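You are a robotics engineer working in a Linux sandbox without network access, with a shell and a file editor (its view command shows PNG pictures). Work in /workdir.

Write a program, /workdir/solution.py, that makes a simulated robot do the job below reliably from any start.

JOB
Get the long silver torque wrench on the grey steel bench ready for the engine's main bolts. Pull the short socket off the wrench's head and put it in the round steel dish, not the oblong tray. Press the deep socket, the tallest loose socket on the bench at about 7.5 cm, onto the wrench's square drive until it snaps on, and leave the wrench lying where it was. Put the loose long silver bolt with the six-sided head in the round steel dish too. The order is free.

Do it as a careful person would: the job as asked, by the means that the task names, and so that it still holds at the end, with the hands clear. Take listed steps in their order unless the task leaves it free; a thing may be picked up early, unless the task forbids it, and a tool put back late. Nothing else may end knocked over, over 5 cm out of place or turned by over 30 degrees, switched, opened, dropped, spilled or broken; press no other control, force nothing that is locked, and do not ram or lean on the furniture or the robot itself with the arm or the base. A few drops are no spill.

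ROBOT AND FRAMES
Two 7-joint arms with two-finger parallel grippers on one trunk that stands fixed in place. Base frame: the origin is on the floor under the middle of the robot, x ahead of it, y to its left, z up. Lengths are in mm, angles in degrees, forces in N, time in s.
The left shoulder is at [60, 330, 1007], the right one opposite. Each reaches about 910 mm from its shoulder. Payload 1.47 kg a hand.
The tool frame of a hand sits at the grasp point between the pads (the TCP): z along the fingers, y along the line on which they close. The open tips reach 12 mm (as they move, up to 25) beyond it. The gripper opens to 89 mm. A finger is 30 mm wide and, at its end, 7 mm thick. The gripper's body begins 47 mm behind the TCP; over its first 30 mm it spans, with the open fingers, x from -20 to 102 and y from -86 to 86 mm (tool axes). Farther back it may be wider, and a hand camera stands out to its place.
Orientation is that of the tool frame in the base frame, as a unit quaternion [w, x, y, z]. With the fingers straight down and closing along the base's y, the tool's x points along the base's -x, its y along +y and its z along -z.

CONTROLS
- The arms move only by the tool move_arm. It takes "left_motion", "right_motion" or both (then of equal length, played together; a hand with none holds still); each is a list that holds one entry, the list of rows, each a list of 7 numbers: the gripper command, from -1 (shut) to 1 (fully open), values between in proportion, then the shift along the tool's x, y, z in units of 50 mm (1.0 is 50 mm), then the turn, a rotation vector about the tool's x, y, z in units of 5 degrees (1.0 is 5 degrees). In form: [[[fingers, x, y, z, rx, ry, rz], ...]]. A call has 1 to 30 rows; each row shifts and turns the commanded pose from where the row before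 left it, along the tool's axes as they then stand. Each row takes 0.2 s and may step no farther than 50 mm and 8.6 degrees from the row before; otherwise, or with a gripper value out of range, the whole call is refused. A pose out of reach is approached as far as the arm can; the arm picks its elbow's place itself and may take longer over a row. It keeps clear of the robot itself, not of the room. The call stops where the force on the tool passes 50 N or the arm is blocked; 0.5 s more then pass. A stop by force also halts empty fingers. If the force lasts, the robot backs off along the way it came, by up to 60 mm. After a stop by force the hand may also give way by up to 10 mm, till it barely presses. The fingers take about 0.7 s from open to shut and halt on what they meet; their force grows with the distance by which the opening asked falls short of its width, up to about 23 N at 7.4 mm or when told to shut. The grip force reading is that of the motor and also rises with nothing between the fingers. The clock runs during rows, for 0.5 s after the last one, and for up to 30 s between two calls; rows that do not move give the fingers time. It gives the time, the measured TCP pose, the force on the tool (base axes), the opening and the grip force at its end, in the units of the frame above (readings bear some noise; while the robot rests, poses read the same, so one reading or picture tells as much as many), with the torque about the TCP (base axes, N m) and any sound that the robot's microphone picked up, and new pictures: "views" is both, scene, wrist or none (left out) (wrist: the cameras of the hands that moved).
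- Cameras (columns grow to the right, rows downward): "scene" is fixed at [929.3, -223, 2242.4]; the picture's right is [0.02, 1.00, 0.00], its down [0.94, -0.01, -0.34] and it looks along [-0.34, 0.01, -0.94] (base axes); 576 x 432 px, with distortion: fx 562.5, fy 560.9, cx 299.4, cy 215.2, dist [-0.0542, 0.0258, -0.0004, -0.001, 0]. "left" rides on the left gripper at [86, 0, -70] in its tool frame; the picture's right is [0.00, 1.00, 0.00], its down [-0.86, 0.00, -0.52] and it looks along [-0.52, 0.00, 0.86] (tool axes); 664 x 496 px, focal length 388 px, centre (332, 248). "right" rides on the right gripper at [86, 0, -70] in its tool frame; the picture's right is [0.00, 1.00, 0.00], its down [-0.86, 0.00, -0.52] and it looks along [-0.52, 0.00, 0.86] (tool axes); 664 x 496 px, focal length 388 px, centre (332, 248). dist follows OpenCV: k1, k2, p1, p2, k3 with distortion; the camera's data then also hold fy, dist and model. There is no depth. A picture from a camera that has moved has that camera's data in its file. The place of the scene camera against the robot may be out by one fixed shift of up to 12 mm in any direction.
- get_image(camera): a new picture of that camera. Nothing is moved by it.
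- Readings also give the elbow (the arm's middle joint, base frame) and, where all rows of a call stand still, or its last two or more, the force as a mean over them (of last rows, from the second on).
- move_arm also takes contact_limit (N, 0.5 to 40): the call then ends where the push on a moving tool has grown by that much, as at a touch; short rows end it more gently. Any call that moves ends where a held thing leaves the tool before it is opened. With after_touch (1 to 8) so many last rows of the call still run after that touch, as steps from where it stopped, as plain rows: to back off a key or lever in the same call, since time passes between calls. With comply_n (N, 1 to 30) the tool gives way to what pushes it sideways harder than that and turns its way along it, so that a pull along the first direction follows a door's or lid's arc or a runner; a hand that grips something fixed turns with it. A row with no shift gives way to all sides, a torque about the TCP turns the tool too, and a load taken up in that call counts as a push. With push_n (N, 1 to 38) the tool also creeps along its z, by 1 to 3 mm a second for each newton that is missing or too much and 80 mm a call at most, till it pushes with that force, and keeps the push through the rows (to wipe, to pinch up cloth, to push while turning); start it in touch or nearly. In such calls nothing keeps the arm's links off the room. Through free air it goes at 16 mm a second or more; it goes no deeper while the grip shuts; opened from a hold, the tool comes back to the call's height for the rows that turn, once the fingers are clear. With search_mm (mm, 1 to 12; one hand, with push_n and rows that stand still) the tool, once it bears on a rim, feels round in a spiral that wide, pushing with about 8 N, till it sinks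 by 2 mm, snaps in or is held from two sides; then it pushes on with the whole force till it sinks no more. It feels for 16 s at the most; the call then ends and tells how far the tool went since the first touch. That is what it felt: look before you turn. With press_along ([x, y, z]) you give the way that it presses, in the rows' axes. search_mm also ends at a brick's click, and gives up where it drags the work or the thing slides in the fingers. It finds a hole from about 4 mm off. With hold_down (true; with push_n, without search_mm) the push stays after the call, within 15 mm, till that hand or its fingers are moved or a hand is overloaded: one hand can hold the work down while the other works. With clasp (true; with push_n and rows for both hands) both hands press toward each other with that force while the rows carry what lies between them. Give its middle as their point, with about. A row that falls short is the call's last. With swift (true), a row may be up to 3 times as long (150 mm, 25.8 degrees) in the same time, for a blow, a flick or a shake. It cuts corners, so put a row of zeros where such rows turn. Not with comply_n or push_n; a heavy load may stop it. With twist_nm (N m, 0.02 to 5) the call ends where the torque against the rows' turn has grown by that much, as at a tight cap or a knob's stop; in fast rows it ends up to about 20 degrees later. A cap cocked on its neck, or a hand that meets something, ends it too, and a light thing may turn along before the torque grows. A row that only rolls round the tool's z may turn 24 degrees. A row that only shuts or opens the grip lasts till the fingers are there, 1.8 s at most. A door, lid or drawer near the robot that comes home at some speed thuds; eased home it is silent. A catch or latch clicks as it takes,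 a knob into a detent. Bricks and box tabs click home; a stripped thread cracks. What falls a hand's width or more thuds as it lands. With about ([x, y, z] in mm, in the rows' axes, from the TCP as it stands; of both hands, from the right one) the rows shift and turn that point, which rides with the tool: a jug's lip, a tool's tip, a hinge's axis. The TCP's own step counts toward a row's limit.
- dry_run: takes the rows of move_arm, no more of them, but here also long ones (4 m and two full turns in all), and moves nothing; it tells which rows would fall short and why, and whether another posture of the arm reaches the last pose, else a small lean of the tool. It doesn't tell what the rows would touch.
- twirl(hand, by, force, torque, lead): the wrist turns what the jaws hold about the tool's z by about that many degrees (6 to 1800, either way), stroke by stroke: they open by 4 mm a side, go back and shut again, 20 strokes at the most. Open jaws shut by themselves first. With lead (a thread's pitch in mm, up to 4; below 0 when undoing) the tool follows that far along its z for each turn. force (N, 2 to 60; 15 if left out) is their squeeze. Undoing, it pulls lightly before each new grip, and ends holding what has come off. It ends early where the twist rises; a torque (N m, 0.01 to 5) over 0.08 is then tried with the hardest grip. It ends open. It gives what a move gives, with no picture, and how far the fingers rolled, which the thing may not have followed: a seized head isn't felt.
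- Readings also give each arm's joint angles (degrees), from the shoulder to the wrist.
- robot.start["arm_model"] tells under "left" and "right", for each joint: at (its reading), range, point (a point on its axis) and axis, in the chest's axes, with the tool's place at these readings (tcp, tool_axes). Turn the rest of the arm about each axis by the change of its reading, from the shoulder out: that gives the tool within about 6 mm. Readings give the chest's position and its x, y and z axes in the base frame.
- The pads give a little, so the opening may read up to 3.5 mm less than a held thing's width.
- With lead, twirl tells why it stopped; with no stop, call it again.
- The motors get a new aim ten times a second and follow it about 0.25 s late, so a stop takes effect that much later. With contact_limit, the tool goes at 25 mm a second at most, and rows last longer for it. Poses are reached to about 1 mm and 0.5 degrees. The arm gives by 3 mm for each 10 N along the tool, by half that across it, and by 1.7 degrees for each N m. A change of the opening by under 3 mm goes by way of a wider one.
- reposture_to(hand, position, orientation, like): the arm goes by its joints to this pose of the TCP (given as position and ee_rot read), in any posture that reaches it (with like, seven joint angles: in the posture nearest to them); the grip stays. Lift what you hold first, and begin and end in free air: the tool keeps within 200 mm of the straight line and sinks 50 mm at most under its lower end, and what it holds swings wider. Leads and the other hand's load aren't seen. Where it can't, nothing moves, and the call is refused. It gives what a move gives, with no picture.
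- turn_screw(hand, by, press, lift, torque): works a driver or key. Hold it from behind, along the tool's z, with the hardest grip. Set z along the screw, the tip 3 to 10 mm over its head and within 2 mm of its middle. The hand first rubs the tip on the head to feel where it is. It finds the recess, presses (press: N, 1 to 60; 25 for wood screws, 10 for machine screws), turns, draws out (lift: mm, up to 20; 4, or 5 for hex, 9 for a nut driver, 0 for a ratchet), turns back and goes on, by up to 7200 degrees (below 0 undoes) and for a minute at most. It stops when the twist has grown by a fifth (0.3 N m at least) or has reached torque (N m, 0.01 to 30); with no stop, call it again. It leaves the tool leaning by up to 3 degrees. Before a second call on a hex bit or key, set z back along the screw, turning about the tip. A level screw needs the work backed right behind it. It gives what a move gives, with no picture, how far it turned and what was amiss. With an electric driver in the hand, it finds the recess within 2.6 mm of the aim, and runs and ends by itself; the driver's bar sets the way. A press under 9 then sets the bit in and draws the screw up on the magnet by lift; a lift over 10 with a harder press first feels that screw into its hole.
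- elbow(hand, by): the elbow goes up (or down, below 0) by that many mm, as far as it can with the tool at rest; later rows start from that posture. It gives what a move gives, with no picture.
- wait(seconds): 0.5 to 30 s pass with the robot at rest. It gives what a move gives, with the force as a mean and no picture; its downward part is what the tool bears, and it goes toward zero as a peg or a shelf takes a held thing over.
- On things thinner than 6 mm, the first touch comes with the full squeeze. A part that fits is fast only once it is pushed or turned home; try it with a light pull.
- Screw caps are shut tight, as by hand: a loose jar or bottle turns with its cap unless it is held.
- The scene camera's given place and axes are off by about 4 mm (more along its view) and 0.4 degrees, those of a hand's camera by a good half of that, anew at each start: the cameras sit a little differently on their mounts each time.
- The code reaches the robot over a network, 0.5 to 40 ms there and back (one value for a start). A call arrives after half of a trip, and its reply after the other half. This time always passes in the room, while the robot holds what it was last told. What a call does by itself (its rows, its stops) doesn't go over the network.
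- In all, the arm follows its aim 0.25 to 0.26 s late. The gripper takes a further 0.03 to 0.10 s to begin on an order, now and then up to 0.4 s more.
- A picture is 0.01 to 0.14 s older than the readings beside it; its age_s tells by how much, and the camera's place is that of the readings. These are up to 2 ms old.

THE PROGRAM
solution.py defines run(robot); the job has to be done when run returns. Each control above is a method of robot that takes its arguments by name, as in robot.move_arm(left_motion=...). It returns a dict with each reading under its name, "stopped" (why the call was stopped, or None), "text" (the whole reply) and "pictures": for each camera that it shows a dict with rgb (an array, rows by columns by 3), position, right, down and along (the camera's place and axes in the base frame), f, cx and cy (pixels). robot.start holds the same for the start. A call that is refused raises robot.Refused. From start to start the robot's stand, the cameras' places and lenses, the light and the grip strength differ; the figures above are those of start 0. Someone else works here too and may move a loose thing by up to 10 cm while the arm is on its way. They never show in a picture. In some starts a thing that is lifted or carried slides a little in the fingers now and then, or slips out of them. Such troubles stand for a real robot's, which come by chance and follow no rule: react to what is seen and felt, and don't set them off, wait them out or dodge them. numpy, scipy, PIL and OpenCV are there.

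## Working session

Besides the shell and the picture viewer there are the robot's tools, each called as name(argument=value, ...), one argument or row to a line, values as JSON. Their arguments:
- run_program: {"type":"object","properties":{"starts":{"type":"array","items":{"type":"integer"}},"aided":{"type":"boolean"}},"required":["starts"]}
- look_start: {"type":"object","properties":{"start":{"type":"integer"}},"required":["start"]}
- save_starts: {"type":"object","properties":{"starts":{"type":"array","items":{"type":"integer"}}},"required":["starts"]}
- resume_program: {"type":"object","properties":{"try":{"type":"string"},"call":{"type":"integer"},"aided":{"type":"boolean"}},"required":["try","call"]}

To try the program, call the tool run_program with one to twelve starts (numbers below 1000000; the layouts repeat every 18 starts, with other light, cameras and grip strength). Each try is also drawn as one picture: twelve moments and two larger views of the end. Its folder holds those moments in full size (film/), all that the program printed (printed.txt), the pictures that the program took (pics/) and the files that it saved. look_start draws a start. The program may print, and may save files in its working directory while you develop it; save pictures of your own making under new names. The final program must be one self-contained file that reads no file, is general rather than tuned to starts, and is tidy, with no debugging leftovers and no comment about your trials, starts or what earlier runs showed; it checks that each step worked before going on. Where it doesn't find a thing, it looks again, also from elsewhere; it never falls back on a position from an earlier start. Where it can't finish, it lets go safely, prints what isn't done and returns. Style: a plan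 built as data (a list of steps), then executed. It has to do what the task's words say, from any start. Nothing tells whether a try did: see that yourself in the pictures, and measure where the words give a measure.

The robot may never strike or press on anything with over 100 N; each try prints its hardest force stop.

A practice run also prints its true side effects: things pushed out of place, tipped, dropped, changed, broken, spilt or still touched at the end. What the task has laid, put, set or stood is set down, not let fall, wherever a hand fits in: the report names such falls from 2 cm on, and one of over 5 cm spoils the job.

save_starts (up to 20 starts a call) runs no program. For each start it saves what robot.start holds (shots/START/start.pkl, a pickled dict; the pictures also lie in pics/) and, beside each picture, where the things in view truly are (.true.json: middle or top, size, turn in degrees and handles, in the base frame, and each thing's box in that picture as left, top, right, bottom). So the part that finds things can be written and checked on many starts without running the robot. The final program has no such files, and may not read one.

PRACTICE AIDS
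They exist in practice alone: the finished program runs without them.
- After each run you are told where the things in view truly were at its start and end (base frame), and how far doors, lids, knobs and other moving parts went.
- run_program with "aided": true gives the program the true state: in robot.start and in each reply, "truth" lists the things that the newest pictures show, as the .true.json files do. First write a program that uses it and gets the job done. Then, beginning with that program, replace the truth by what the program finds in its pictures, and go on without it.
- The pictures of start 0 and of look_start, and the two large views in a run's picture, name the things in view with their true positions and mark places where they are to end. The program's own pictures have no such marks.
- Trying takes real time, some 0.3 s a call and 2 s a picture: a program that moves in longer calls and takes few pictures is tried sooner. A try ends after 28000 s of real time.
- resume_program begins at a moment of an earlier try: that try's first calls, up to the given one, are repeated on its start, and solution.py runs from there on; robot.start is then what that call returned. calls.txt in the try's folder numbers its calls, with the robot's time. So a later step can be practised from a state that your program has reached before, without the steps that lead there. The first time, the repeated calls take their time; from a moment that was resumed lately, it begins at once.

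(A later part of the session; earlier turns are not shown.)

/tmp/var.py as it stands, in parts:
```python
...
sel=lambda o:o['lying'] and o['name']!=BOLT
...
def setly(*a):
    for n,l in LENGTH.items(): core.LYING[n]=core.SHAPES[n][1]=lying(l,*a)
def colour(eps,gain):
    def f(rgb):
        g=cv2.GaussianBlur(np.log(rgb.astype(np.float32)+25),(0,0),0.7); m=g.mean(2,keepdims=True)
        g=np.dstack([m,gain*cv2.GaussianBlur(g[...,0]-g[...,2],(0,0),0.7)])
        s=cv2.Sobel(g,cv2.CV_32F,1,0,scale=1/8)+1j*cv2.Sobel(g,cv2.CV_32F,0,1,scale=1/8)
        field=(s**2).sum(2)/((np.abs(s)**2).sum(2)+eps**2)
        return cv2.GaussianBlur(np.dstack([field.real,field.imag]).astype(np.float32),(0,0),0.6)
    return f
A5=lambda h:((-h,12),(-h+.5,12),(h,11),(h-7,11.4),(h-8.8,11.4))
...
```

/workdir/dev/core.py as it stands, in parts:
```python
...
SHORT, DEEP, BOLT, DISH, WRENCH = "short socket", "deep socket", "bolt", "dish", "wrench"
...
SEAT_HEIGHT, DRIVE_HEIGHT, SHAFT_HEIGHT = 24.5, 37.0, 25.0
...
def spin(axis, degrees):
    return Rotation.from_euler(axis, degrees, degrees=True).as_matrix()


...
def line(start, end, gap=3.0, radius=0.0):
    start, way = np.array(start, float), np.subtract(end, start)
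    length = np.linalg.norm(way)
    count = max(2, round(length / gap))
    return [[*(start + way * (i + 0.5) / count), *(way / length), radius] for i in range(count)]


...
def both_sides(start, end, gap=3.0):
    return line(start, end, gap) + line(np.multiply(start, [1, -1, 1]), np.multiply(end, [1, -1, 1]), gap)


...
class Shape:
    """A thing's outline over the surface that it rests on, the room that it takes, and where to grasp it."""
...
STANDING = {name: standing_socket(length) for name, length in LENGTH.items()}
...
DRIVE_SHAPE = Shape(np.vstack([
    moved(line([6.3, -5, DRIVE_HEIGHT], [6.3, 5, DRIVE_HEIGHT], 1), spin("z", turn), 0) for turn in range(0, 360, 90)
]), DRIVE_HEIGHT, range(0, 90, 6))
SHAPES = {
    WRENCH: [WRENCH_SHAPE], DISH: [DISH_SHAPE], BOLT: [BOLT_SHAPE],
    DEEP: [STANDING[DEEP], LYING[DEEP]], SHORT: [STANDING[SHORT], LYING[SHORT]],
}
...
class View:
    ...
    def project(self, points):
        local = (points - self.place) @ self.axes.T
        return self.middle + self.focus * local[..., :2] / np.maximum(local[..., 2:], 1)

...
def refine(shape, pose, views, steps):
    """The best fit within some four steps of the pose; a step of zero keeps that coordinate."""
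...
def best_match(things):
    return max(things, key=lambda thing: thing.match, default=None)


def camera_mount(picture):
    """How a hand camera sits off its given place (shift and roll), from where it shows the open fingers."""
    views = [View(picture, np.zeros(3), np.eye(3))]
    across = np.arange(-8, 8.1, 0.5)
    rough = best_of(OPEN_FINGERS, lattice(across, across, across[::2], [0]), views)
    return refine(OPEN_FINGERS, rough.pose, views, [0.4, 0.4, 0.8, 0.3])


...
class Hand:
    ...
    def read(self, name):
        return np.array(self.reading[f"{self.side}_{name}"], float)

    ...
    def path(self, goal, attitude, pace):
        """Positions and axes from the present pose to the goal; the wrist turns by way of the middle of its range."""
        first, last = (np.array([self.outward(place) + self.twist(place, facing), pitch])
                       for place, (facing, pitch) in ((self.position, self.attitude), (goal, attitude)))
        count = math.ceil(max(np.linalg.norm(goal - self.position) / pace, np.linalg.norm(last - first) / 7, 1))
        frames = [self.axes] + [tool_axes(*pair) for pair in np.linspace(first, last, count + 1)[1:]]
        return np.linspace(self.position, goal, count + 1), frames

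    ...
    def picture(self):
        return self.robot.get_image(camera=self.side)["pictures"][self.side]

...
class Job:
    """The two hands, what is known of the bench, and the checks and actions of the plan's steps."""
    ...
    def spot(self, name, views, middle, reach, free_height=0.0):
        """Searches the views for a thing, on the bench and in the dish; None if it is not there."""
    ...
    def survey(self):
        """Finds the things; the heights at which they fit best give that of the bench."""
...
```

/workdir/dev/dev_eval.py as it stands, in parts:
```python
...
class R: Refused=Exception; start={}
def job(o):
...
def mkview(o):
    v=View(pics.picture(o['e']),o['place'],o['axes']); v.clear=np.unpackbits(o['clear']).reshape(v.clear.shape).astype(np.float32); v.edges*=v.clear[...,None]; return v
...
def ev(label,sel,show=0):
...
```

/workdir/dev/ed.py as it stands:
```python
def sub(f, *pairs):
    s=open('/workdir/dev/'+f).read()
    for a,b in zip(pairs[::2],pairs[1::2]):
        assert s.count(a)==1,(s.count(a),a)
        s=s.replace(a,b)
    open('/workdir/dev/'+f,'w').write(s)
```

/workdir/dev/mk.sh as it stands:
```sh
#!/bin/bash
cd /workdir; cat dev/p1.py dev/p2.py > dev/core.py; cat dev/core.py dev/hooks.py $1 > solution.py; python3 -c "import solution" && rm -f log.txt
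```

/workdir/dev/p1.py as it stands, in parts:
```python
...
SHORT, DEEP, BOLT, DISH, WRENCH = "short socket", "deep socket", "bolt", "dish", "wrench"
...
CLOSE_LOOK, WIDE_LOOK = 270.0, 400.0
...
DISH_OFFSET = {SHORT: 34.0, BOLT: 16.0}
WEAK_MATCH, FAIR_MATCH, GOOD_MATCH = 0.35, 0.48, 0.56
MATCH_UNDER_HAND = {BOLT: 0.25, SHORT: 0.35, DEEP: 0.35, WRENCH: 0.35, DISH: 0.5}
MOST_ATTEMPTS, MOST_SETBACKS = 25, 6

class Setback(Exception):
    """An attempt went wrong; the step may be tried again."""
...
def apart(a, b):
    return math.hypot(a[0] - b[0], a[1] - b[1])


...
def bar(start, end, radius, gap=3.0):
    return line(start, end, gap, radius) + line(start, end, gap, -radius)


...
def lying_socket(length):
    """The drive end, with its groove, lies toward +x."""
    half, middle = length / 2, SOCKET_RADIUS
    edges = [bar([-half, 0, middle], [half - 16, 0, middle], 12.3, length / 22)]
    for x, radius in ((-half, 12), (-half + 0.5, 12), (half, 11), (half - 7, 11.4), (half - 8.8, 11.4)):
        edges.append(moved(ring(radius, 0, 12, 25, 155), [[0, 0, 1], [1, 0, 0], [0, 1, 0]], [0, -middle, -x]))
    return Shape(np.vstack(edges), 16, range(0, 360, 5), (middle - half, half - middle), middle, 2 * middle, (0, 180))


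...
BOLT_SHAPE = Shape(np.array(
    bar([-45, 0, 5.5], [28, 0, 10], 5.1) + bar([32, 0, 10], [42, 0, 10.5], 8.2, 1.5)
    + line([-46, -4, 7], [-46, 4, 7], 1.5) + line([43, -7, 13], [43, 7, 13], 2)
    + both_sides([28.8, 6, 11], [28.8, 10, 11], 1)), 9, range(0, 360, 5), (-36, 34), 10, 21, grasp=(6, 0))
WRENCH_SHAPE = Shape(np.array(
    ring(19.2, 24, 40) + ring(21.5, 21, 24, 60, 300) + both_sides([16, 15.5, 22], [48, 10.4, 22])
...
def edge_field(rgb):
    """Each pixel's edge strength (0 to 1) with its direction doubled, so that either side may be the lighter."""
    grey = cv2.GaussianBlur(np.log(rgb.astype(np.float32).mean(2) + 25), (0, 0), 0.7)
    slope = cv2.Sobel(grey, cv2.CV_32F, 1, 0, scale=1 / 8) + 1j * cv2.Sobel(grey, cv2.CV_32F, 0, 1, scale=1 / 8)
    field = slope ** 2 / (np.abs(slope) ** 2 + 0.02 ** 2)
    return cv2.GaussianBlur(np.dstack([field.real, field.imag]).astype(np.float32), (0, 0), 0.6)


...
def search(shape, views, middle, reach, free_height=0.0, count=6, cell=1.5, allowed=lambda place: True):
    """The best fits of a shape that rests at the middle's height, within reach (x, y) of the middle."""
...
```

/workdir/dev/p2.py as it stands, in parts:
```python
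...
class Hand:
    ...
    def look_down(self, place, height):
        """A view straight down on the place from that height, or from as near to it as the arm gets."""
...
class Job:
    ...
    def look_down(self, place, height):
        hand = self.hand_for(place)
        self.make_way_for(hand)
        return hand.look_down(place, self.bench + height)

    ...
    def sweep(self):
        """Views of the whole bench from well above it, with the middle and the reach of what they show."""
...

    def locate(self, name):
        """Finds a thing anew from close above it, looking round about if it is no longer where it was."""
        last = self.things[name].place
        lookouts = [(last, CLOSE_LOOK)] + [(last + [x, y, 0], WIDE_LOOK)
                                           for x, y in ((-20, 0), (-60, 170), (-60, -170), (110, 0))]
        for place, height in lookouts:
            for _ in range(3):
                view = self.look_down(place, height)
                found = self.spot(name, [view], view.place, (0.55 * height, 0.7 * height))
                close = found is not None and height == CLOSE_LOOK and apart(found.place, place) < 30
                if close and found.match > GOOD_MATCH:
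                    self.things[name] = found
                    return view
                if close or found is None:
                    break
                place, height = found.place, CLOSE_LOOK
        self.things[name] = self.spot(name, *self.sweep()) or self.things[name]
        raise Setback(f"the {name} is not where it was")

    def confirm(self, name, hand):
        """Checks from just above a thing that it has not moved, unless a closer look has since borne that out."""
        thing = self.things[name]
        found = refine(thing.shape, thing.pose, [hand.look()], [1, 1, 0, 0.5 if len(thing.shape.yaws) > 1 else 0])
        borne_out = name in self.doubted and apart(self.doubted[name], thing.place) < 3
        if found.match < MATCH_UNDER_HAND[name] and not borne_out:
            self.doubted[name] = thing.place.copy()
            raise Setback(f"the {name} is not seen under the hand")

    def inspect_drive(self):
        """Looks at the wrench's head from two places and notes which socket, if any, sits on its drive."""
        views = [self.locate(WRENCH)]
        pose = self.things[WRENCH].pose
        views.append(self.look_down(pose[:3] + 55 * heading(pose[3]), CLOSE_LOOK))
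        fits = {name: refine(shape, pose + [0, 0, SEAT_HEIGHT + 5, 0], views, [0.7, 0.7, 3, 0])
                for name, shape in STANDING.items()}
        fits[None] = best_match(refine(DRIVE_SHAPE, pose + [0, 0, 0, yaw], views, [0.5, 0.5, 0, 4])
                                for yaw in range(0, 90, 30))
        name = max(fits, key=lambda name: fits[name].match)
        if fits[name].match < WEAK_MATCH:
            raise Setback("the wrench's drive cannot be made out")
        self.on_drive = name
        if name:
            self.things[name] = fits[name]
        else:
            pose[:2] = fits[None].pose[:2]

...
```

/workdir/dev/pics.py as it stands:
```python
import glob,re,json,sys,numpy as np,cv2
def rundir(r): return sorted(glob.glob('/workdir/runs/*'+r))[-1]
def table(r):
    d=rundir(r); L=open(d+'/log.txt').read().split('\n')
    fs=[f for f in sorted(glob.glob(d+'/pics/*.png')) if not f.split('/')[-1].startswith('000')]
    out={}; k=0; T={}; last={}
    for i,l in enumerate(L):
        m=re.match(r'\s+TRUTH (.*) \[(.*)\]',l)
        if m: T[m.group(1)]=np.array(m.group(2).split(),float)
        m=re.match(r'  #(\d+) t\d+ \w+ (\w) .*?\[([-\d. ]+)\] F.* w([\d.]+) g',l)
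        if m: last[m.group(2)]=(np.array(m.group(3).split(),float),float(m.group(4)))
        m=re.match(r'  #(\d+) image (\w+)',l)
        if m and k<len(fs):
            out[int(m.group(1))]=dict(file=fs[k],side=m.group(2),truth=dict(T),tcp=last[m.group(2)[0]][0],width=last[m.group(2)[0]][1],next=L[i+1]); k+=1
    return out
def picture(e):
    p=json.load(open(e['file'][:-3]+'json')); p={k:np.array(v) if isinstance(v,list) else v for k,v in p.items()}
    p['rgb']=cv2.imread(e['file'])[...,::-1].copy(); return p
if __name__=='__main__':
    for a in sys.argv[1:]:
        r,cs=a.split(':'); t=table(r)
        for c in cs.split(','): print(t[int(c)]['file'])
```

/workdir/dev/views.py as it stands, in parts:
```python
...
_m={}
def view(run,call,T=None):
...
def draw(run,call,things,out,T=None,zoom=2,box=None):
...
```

```bash
cd /workdir && cat > /tmp/var3.py <<'E'
import sys,glob,re; sys.path.insert(0,'/tmp')
from var import *
import views
e0=core.edge_field
def other(run):
    T=pics.table(run); out=[]
    first=min(c for c in T if T[c]['side']=='right'); m=camera_mount(pics.picture(T[first])); views._m.clear()
    L=open(pics.rundir(run)+'/log.txt').read()
    res=dict(mount=m.match)
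    cw=[c for c in T if 'best wrench' in T[c]['next'] and T[c]['tcp'][2]<1000]
    for k,c in (('w_on',cw[0]),('w_off',cw[1])):
        o=dict(e=T[c]); j=job(o); v=views.view(run,c,T); f=j.spot(WRENCH,[v],v.place,(150,190)); res[k]=f.match if f else 0
    vs=[v,views.view(run,min(x for x in T if x>c),T)]
    d=best_match(refine(DRIVE_SHAPE,f.pose+[0,0,0,y],vs,[.5,.5,0,4]) for y in (0,30,60)); res['drive']=d.match
    res['drive_false']=max(refine(s,f.pose+[0,0,SEAT_HEIGHT+5,0],vs,[.7,.7,3,0]).match for s in STANDING.values())
    c=[c for c in T if 'best dish' in T[c]['next'] and T[c]['tcp'][2]<1000][0]; v=views.view(run,c,T); res['dish']=job(dict(e=T[c])).spot(DISH,[v],v.place,(150,190)).match
    return res
runs=[d.split('/')[-1] for d in sorted(glob.glob('/workdir/runs/01[79]*'))]
import multiprocessing as mp
for lab,f in (('base',e0),('col3',colour(0.02,3))):
    core.edge_field=f
    with mp.Pool(2) as p: R_=p.map(other,runs)
    print(lab,{k:[round(float(x),2) for x in np.percentile([r[k] for r in R_],[0,50,100])] for k in R_[0]})
setly(lambda l:l/22,True,A5,12); ev('col3',lambda o:not sel(o),4)
E
export OMP_NUM_THREADS=1 OPENBLAS_NUM_THREADS=1; time python3 /tmp/var3.py
```

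```text
base {'mount': [0.7, 0.86, 0.92], 'w_on': [0.71, 0.77, 0.81], 'w_off': [0.72, 0.76, 0.82], 'drive': [0.36, 0.86, 0.92], 'drive_false': [0.23, 0.29, 0.76], 'dish': [0.68, 0.75, 0.83]}
col3 {'mount': [0.79, 0.88, 0.93], 'w_on': [0.74, 0.79, 0.82], 'w_off': [0.75, 0.79, 0.83], 'drive': [0.38, 0.88, 0.93], 'drive_false': [0.28, 0.31, 0.82], 'dish': [0.81, 0.85, 0.88]}
col3 bolt lying close n106 true [0.77 0.79 0.83 0.86] false [0.41 0.55 0.68] gap [0.13 0.3  0.45] err>3: 0
col3 bolt lying wide  n45 true [0.61 0.63 0.71 0.76] false [0.68 0.7  0.71] gap [-0.06 -0.03  0.15] err>3: 4
col3 deep  stand close n50 true [0.7  0.72 0.76 0.79] false [0.32 0.39 0.42] gap [0.33 0.4  0.47] err>3: 0
col3 deep  stand wide  n44 true [0.54 0.7  0.8  0.82] false [0.41 0.48 0.55] gap [0.15 0.34 0.41] err>3: 1
col3 short stand close n77 true [0.61 0.75 0.8  0.84] false [0.34 0.4  0.46] gap [0.29 0.42 0.49] err>3: 0
col3 short stand wide  n2 true [0.65 0.65 0.66 0.67] false [0.46 0.48 0.48] gap [0.21 0.21 0.21] err>3: 0
    017_start21 11 bolt [6.1000e-01 5.7100e+00 6.8000e-01 7.9334e+02 4.0593e+02]
    018_start18 11 bolt [6.2000e-01 7.1700e+00 6.8000e-01 7.9175e+02 4.0271e+02]
    019_start36 11 bolt [6.4000e-01 5.6100e+00 6.9000e-01 7.9107e+02 4.0117e+02]
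    017_start24 11 bolt [6.4000e-01 6.2800e+00 6.7000e-01 7.9447e+02 4.0475e+02]
real	4m8.942s
user	7m3.674s
sys	0m33.937s
```

```bash
cd /workdir/dev && python3 - <<'E'
from ed import sub
sub('p1.py',
'''    """Each pixel's edge strength (0 to 1) with its direction doubled, so that either side may be the lighter."""
    grey = cv2.GaussianBlur(np.log(rgb.astype(np.float32).mean(2) + 25), (0, 0), 0.7)
    slope = cv2.Sobel(grey, cv2.CV_32F, 1, 0, scale=1 / 8) + 1j * cv2.Sobel(grey, cv2.CV_32F, 0, 1, scale=1 / 8)
    field = slope ** 2 / (np.abs(slope) ** 2 + 0.02 ** 2)
''',
'''    """Each pixel's edge in brightness or hue (0 to 1), its direction doubled so that the two sides count alike."""
    light = cv2.GaussianBlur(np.log(rgb.astype(np.float32) + 25), (0, 0), 0.7)
    layers = np.dstack([light.mean(2), 3 * cv2.GaussianBlur(light[..., 0] - light[..., 2], (0, 0), 0.7)])
    slopes = (cv2.Sobel(layers, cv2.CV_32F, 1, 0) + 1j * cv2.Sobel(layers, cv2.CV_32F, 0, 1)) / 8
    field = np.sum(slopes ** 2, 2) / (np.sum(np.abs(slopes) ** 2, 2) + 0.02 ** 2)
''',
'''    edges = [bar([-half, 0, middle], [half - 16, 0, middle], 12.3, length / 22)]
''',
'''    edges = [bar([start, 0, middle], [end, 0, middle], radius, length / 22)
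             for start, end, radius in ((-half, half - 16, 12.3), (half - 12, half - 1, 11.3))]
''')
E
cd .. && dev/mk.sh && cat > dev/t_survey.py <<'E'
import sys,glob; sys.path.insert(0,'/workdir/dev')
from dev_eval import *
import views
def sv(run):
    T=pics.table(run); cs=sorted(T)[:6]; vs=[views.view(run,c,T) for c in cs]; t=T[cs[-1]]['truth']
    j=Job(R()); j.sweep=lambda:(vs,np.array([600,0]),(200,720)); bm=core.best_match; out=[]
    def spy(ts):
        ts=list(ts); b=bm(ts); o=bm([x for x in ts if apart(x.place,b.place)>50]); out.append((b,o)); return b
    core.best_match=spy; j.survey(); core.best_match=bm
    return run,j.bench,[(b.match,o.match if o else 0,*(o.pose[:2] if o else (0,0))) for b,o in out],[apart(j.things[n].place,t[k]) for n,k in ((DISH,'steel parts dish'),(BOLT,'spare main bolt'),(DEEP,'deep socket'))]
if __name__=='__main__':
    import multiprocessing as mp
    runs=[d.split('/')[-1] for d in sorted(glob.glob('/workdir/runs/01[79]*'))]
    with mp.Pool(2) as p:
        for run,b,m,e in p.map(sv,runs): print(run,'%.1f'%b,' | '.join('%.2f/%.2f (%.0f,%.0f)'%x for x in m),np.round(e))
E
export OMP_NUM_THREADS=1 OPENBLAS_NUM_THREADS=1; python3 dev/t_survey.py; python3 - <<'E'
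import sys; sys.path.insert(0,'/workdir/dev')
from dev_eval import *
import views,cv2
v=views.view('017_start21',11); f=best_match(search(BOLT_SHAPE,[v],np.array([793,405,800.2]),(30,30)))
a=views.draw('017_start21',11,[f],None,None,3,500)
v=views.view('017_start21',11); f=best_match(search(BOLT_SHAPE,[v],np.array([569,262,800.2]),(30,30)))
cv2.imwrite('/tmp/o.png',np.hstack([a,views.draw('017_start21',11,[f],None,None,3,500)]))
E
```

```text
Still running in the background as job /tmp/bash_jobs.1000/c8e32669d1bc (pid 4893).
```

View /tmp/o.png

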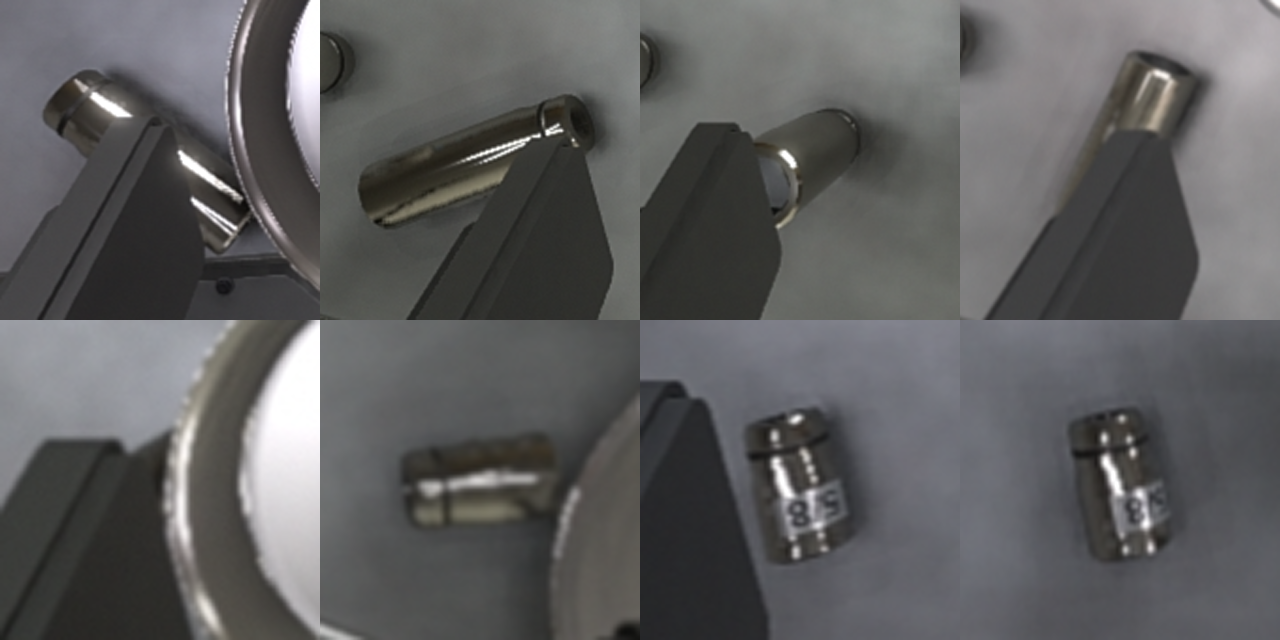

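```bash
ps aux | grep python | grep -v grep | cut -c1-150 | head; cat /tmp/bash_jobs.1000/c8e32669d1bc/stdout /tmp/bash_jobs.1000/c8e32669d1bc/stderr | tail
```

```text
019_start28 802.1 0.81/0.35 (561,-422) | 0.64/0.39 (653,-485) | 0.79/0.69 (790,456) | 0.80/0.51 (722,-724) [0. 1. 1.]
019_start29 802.8 0.74/0.00 (0,0) | 0.62/0.43 (616,-676) | 0.77/0.65 (788,506) | 0.81/0.38 (610,-683) [2. 1. 1.]
019_start30 803.3 0.73/0.32 (561,-418) | 0.60/0.42 (702,-720) | 0.75/0.66 (787,458) | 0.75/0.47 (721,-718) [2. 3. 1.]
019_start31 802.3 0.80/0.33 (561,-424) | 0.63/0.39 (631,-441) | 0.77/0.65 (792,454) | 0.81/0.48 (728,-723) [1. 2. 1.]
019_start32 802.8 0.79/0.34 (559,-418) | 0.68/0.39 (655,-460) | 0.81/0.65 (790,456) | 0.75/0.48 (726,-721) [1. 2. 0.]
019_start33 803.2 0.76/0.28 (560,-430) | 0.62/0.38 (689,-720) | 0.76/0.67 (786,456) | 0.79/0.46 (712,-720) [2. 2. 1.]
019_start34 802.2 0.80/0.35 (557,-415) | 0.65/0.38 (706,-722) | 0.80/0.62 (789,454) | 0.86/0.45 (724,-721) [2. 2. 1.]
019_start35 802.3 0.77/0.34 (560,-418) | 0.62/0.38 (661,-461) | 0.80/0.66 (794,454) | 0.79/0.49 (723,-724) [1. 2. 1.]
019_start36 802.1 0.77/0.29 (557,-493) | 0.68/0.43 (654,-511) | 0.80/0.66 (666,-605) | 0.78/0.34 (514,-716) [1. 2. 1.]
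019_start37 802.9 0.72/0.00 (0,0) | 0.64/0.45 (615,-680) | 0.77/0.65 (790,504) | 0.77/0.48 (610,-688) [1. 3. 2.]
```

```bash
sleep 5; cat /tmp/bash_jobs.1000/c8e32669d1bc/rc; head -10 /tmp/bash_jobs.1000/c8e32669d1bc/stdout
```

```text
0
017_start17 802.7 0.80/0.32 (558,-422) | 0.64/0.39 (660,-458) | 0.77/0.66 (794,456) | 0.84/0.50 (725,-718) [3. 2. 2.]
017_start18 802.5 0.80/0.31 (559,-490) | 0.69/0.43 (663,-512) | 0.79/0.64 (791,404) | 0.77/0.33 (516,-712) [1. 3. 1.]
017_start20 802.0 0.79/0.33 (564,-415) | 0.65/0.38 (624,-297) | 0.77/0.60 (791,451) | 0.84/0.48 (712,-724) [0. 1. 1.]
017_start21 802.1 0.79/0.31 (557,-496) | 0.69/0.42 (656,-512) | 0.78/0.65 (793,406) | 0.76/0.34 (515,-712) [2. 1. 1.]
017_start22 802.7 0.73/0.00 (0,0) | 0.64/0.46 (614,-679) | 0.76/0.65 (796,506) | 0.78/0.41 (610,-686) [2. 2. 0.]
017_start23 802.4 0.80/0.33 (557,-423) | 0.61/0.38 (622,-296) | 0.80/0.61 (792,451) | 0.85/0.55 (726,-721) [2. 3. 1.]
017_start24 803.2 0.75/0.29 (559,-499) | 0.63/0.40 (627,-483) | 0.75/0.63 (790,405) | 0.76/0.35 (518,-713) [2. 2. 1.]
017_start25 802.2 0.76/0.00 (0,0) | 0.68/0.41 (618,-678) | 0.81/0.68 (795,506) | 0.77/0.37 (611,-687) [1. 3. 0.]
019_start26 802.9 0.80/0.32 (557,-423) | 0.63/0.42 (698,-722) | 0.78/0.63 (788,453) | 0.81/0.47 (573,-722) [1. 2. 1.]
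019_start27 802.9 0.74/0.00 (0,0) | 0.68/0.44 (615,-676) | 0.83/0.67 (793,506) | 0.73/0.41 (610,-684) [2. 1. 1.]
```

View /tmp/o.png

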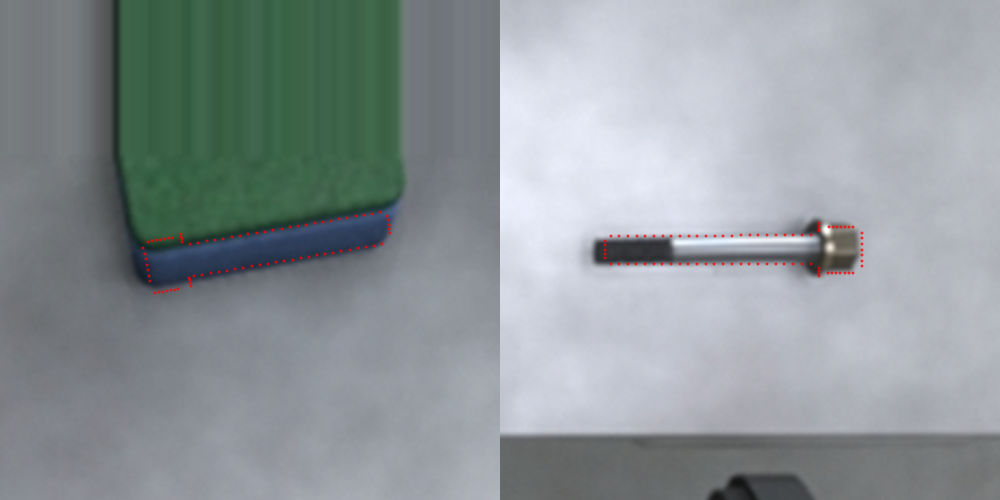

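```bash
cd /workdir && python3 - <<'E'
import sys; sys.path.insert(0,'/workdir/dev')
from dev_eval import *
import cv2
S=[o for o in D if o['name']==BOLT and o['h']<330]
ims=[]
for o in [S[i] for i in (3,20,41,60,77,100)]:
    v=mkview(o); t=o['e']['truth']['spare main bolt']; z=t[2]-8
    f=best_match(search(BOLT_SHAPE,[v],np.r_[t[:2],z],(12,12)))
    xs,ys=np.meshgrid(np.arange(-55,55,1/6),np.arange(-17,17,1/6))
    P=np.dstack([xs,ys,np.interp(xs,(-45,28),(6,11))])@spin('z',f.pose[3]).T+f.place
    q=v.project(P).astype(np.float32); im=cv2.remap(pics.picture(o['e'])['rgb'][...,::-1].copy(),q,None,cv2.INTER_CUBIC)
    for x in range(-50,51,10): cv2.line(im,((x+55)*6,0),((x+55)*6,14),(0,0,255),1); cv2.putText(im,str(x),((x+55)*6-8,26),0,.35,(0,0,255))
    for e in BOLT_SHAPE.edges: cv2.circle(im,(int((e[0]+55)*6),int((e[1]+e[6]+17)*6)),1,(0,255,0),-1)
    ims.append(im)
cv2.imwrite('/tmp/o.png',np.vstack([np.hstack(ims[i:i+2]) for i in (0,2,4)]))
E
```

```text
(no output)
```

View /tmp/o.png

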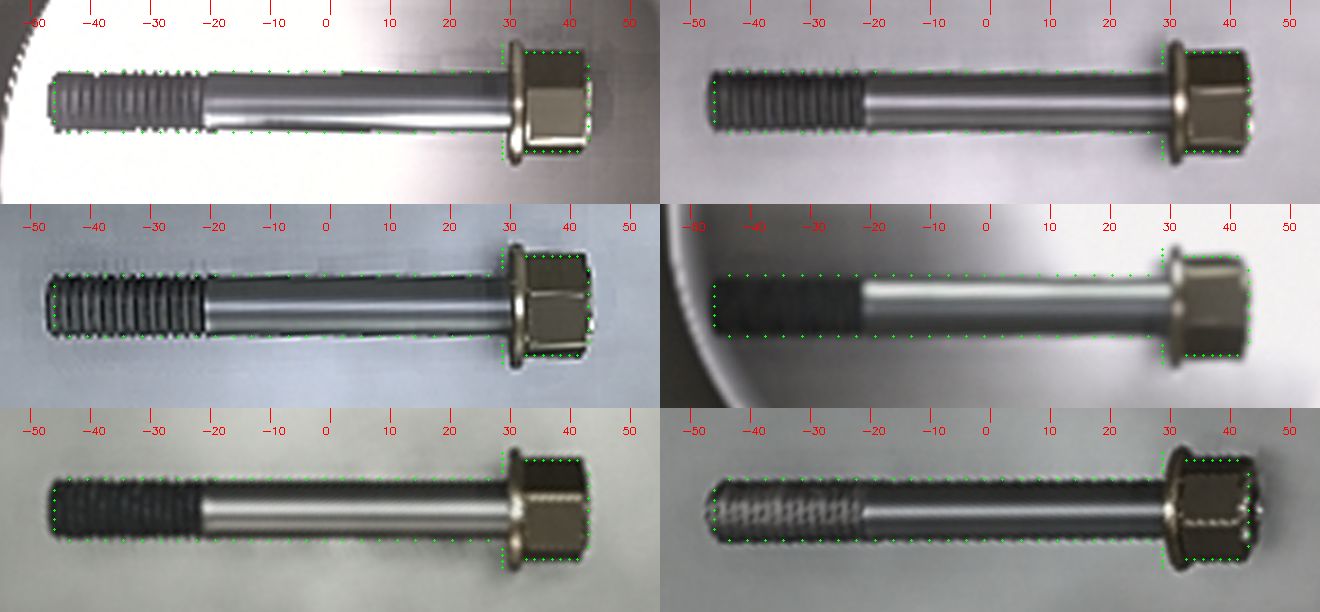

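```bash
cd /workdir && cat > /tmp/var4.py <<'E'
import sys; sys.path.insert(0,'/workdir/dev')
from dev_eval import *
def setb(gs,gh,ga,thread):
    e=(bar([-45, 0, 5.5], [28, 0, 10], 5.1,gs) + bar([33, 0, 10], [42, 0, 10.5], 8.3, gh)
    + line([-46.3, -4, 7], [-46.3, 4, 7], ga) + line([43, -7, 13], [43, 7, 13], ga*1.3)
    + both_sides([29.3, 5.5, 11], [29.3, 9.5, 11], ga*0.7) + (line([-21.3,-4,11],[-21.3,4,11],ga) if thread else []))
    core.BOLT_SHAPE=core.SHAPES[BOLT][0]=Shape(np.array(e), 9, range(0, 360, 5), (-36, 34), 10, 21, grasp=(6, 0))
ids={id(o) for o in [o for o in D if o['name']==BOLT and o['h']<330][::3]}
sel=lambda o:o['name']==BOLT and (o['h']>330 or id(o) in ids)
ev('base',sel)
for a in ((3,1,1,True),(4,0.7,0.8,True),(4,0.7,0.8,False)):
    setb(*a); S,r=ev(str(a),sel)
    print([(S[i]['run'][4:],S[i]['call'],*[round(float(x),2) for x in r[i][[0,2]]],*[int(x) for x in r[i][3:]]) for i in np.argsort(-r[:,2])[:4]])
E
export OMP_NUM_THREADS=1 OPENBLAS_NUM_THREADS=1; time python3 /tmp/var4.py
```

```text
base bolt lying close n36 true [0.77 0.8  0.83 0.85] false [0.41 0.58 0.66] gap [0.19 0.27 0.44] err>3: 0
base bolt lying wide  n45 true [0.61 0.63 0.71 0.76] false [0.68 0.7  0.71] gap [-0.06 -0.03  0.15] err>3: 4
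(3, 1, 1, True) bolt lying close n36 true [0.65 0.71 0.8  0.83] false [0.31 0.38 0.44] gap [0.24 0.41 0.52] err>3: 0
(3, 1, 1, True) bolt lying wide  n45 true [0.56 0.59 0.67 0.72] false [0.5  0.53 0.54] gap [0.08 0.12 0.26] err>3: 0
[('start7', 11, 0.8, 0.54, 790, 505), ('start4', 11, 0.74, 0.54, 793, 505), ('start25', 11, 0.8, 0.53, 794, 502), ('start31', 11, 0.69, 0.53, 792, 451)]
(4, 0.7, 0.8, True) bolt lying close n36 true [0.6  0.67 0.77 0.81] false [0.33 0.36 0.43] gap [0.32 0.37 0.47] err>3: 0
(4, 0.7, 0.8, True) bolt lying wide  n45 true [0.51 0.54 0.63 0.69] false [0.41 0.45 0.47] gap [0.1  0.16 0.33] err>3: 0
[('start7', 11, 0.77, 0.47, 790, 505), ('start4', 11, 0.71, 0.46, 793, 505), ('start25', 11, 0.77, 0.45, 794, 502), ('start31', 11, 0.66, 0.45, 792, 451)]
(4, 0.7, 0.8, False) bolt lying close n36 true [0.72 0.77 0.82 0.85] false [0.38 0.42 0.46] gap [0.35 0.42 0.48] err>3: 0
(4, 0.7, 0.8, False) bolt lying wide  n45 true [0.55 0.55 0.66 0.72] false [0.54 0.56 0.57] gap [0.03 0.07 0.24] err>3: 2
[('start7', 11, 0.83, 0.57, 791, 503), ('start17', 11, 0.7, 0.56, 794, 453), ('start7', 11, 0.82, 0.56, 790, 505), ('start2', 11, 0.72, 0.56, 792, 457)]
real	3m59.545s
user	6m58.976s
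sys	0m12.287s
```

```bash
cd /workdir/dev && python3 - <<'E'
from ed import sub
sub('p1.py',
'''    bar([-45, 0, 5.5], [28, 0, 10], 5.1) + bar([32, 0, 10], [42, 0, 10.5], 8.2, 1.5)
    + line([-46, -4, 7], [-46, 4, 7], 1.5) + line([43, -7, 13], [43, 7, 13], 2)
    + both_sides([28.8, 6, 11], [28.8, 10, 11], 1)), 9, range(0, 360, 5), (-36, 34), 10, 21, grasp=(6, 0))
''',
'''    bar([-45, 0, 5.5], [28, 0, 10], 5.1, 3.5) + bar([33, 0, 10], [42, 0, 10.5], 8.3, 0.8)
    + line([-46.3, -4, 7], [-46.3, 4, 7], 1) + line([-21.3, -4, 11], [-21.3, 4, 11], 1)
    + both_sides([29.3, 5.5, 11], [29.3, 9.5, 11], 0.7) + line([43, -7, 13], [43, 7, 13], 1.3)
), 9, range(0, 360, 5), (-36, 34), 10, 21, grasp=(6, 0))
''')
s=open('p2.py').read()
a=s.index('    def locate(self, name):'); b=s.index('    def confirm(self')
s=s[:a]+'''    def look_for(self, name, place, height):
        view = self.look_down(place, height)
        return view, self.spot(name, [view], view.place, (0.55 * height, 0.7 * height))

    def leads(self, name):
        """Where a thing may be: where it last was, or where it shows from round about there, or anywhere."""
        last = self.things[name].place
        yield self.things[name]
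        for x, y in ((-20, 0), (-60, 170), (-60, -170), (110, 0)):
            yield self.look_for(name, last + [x, y, 0], WIDE_LOOK)[1]
        yield self.spot(name, *self.sweep())

    def locate(self, name):
        """Finds a thing anew from close above it, by one good view or by two fair ones that agree."""
        for lead in filter(None, self.leads(name)):
            needed = GOOD_MATCH
            for aside in ([0, 0, 0], [-45, 0, 0], [0, 45, 0]):
                view, found = self.look_for(name, lead.place + aside, CLOSE_LOOK)
                if found and found.match > needed and apart(found.place, lead.place) < 30:
                    self.things[name] = found
                    return view
                if found:
                    lead, needed = found, FAIR_MATCH
                elif any(aside):
                    break
        raise Setback(f"the {name} is not to be found")

'''+s[b:]
open('p2.py','w').write(s)
E
cd .. && dev/mk.sh && cat > dev/t_conf.py <<'E'
import sys,glob,re; sys.path.insert(0,'/workdir/dev')
from dev_eval import *
import views
SH={n+str(i):s for n,l in SHAPES.items() for i,s in enumerate(l)}
def cf(run):
    T=pics.table(run); out=[]
    for c,e in T.items():
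        m=re.search(r'fit confirm (.*) \[(.*)\] ([-\d.]+)',e['next'])
        if not m: continue
        v=views.view(run,c,T); sh=SH[m.group(1)]; p=np.array(m.group(2).split(),float); st=[1,1,0,.5 if len(sh.yaws)>1 else 0]
        out.append((m.group(1),run,c,float(m.group(3)),refine(sh,p,[v],st).match,max(refine(sh,p+[x,y,0,0],[v],st).match for x,y in ((20,20),(-25,15),(15,-30)))))
    return out
if __name__=='__main__':
    import multiprocessing as mp
    with mp.Pool(2) as p: A=sum(p.map(cf,[d.split('/')[-1] for d in sorted(glob.glob('/workdir/runs/01[789]*'))]),[])
    for n in SH:
        B=[a for a in A if a[0]==n]
        if B: print(n,len(B),'old',np.round(np.percentile([b[3] for b in B],[0,10,50]),2),'new',np.round(np.percentile([b[4] for b in B],[0,10,50]),2),'shifted',np.round(np.percentile([b[5] for b in B],[50,90,100]),2),[(b[1][4:],b[2],round(b[4],2)) for b in sorted(B,key=lambda b:b[4])[:3]])
E
export OMP_NUM_THREADS=1 OPENBLAS_NUM_THREADS=1; python3 dev/t_conf.py
```

```text
wrench0 47 old [0.51 0.53 0.6 ] new [0.52 0.55 0.61] shifted [0.19 0.22 0.23] [('start18', 22, 0.52), ('start29', 22, 0.52), ('start22', 22, 0.54)]
dish0 46 old [0.45 0.62 0.71] new [0.47 0.68 0.77] shifted [0.26 0.31 0.33] [('start35', 114, 0.47), ('start31', 100, 0.61), ('start28', 132, 0.62)]
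bolt0 38 old [0.43 0.49 0.66] new [0.46 0.48 0.71] shifted [0.16 0.21 0.26] [('start22', 97, 0.46), ('start22', 147, 0.46), ('start27', 100, 0.46)]
deep socket0 34 old [0.53 0.54 0.6 ] new [0.66 0.71 0.76] shifted [0.08 0.16 0.18] [('start26', 82, 0.66), ('start29', 53, 0.69), ('start26', 95, 0.7)]
deep socket1 8 old [0.44 0.45 0.51] new [0.56 0.6  0.66] shifted [0.17 0.21 0.24] [('start37', 108, 0.56), ('start18', 86, 0.63), ('start2', 89, 0.65)]
short socket0 25 old [0.53 0.57 0.66] new [0.75 0.77 0.83] shifted [0.1  0.13 0.18] [('start37', 193, 0.75), ('start37', 179, 0.76), ('start30', 83, 0.77)]
short socket1 10 old [0.35 0.42 0.52] new [0.45 0.58 0.62] shifted [0.13 0.17 0.19] [('start23', 129, 0.45), ('start31', 129, 0.59), ('start23', 143, 0.59)]
```

```bash
cd /workdir/dev && python3 - <<'E'
from ed import sub
sub('p1.py','''WEAK_MATCH, FAIR_MATCH, GOOD_MATCH = 0.35, 0.48, 0.56
MATCH_UNDER_HAND = {BOLT: 0.25, SHORT: 0.35, DEEP: 0.35, WRENCH: 0.35, DISH: 0.5}
''','''WEAK_MATCH, FAIR_MATCH, GOOD_MATCH = 0.38, 0.48, 0.58
''')
sub('p2.py','MATCH_UNDER_HAND[name]','WEAK_MATCH')
E
cd .. && dev/mk.sh
```

```text
(no output)
```

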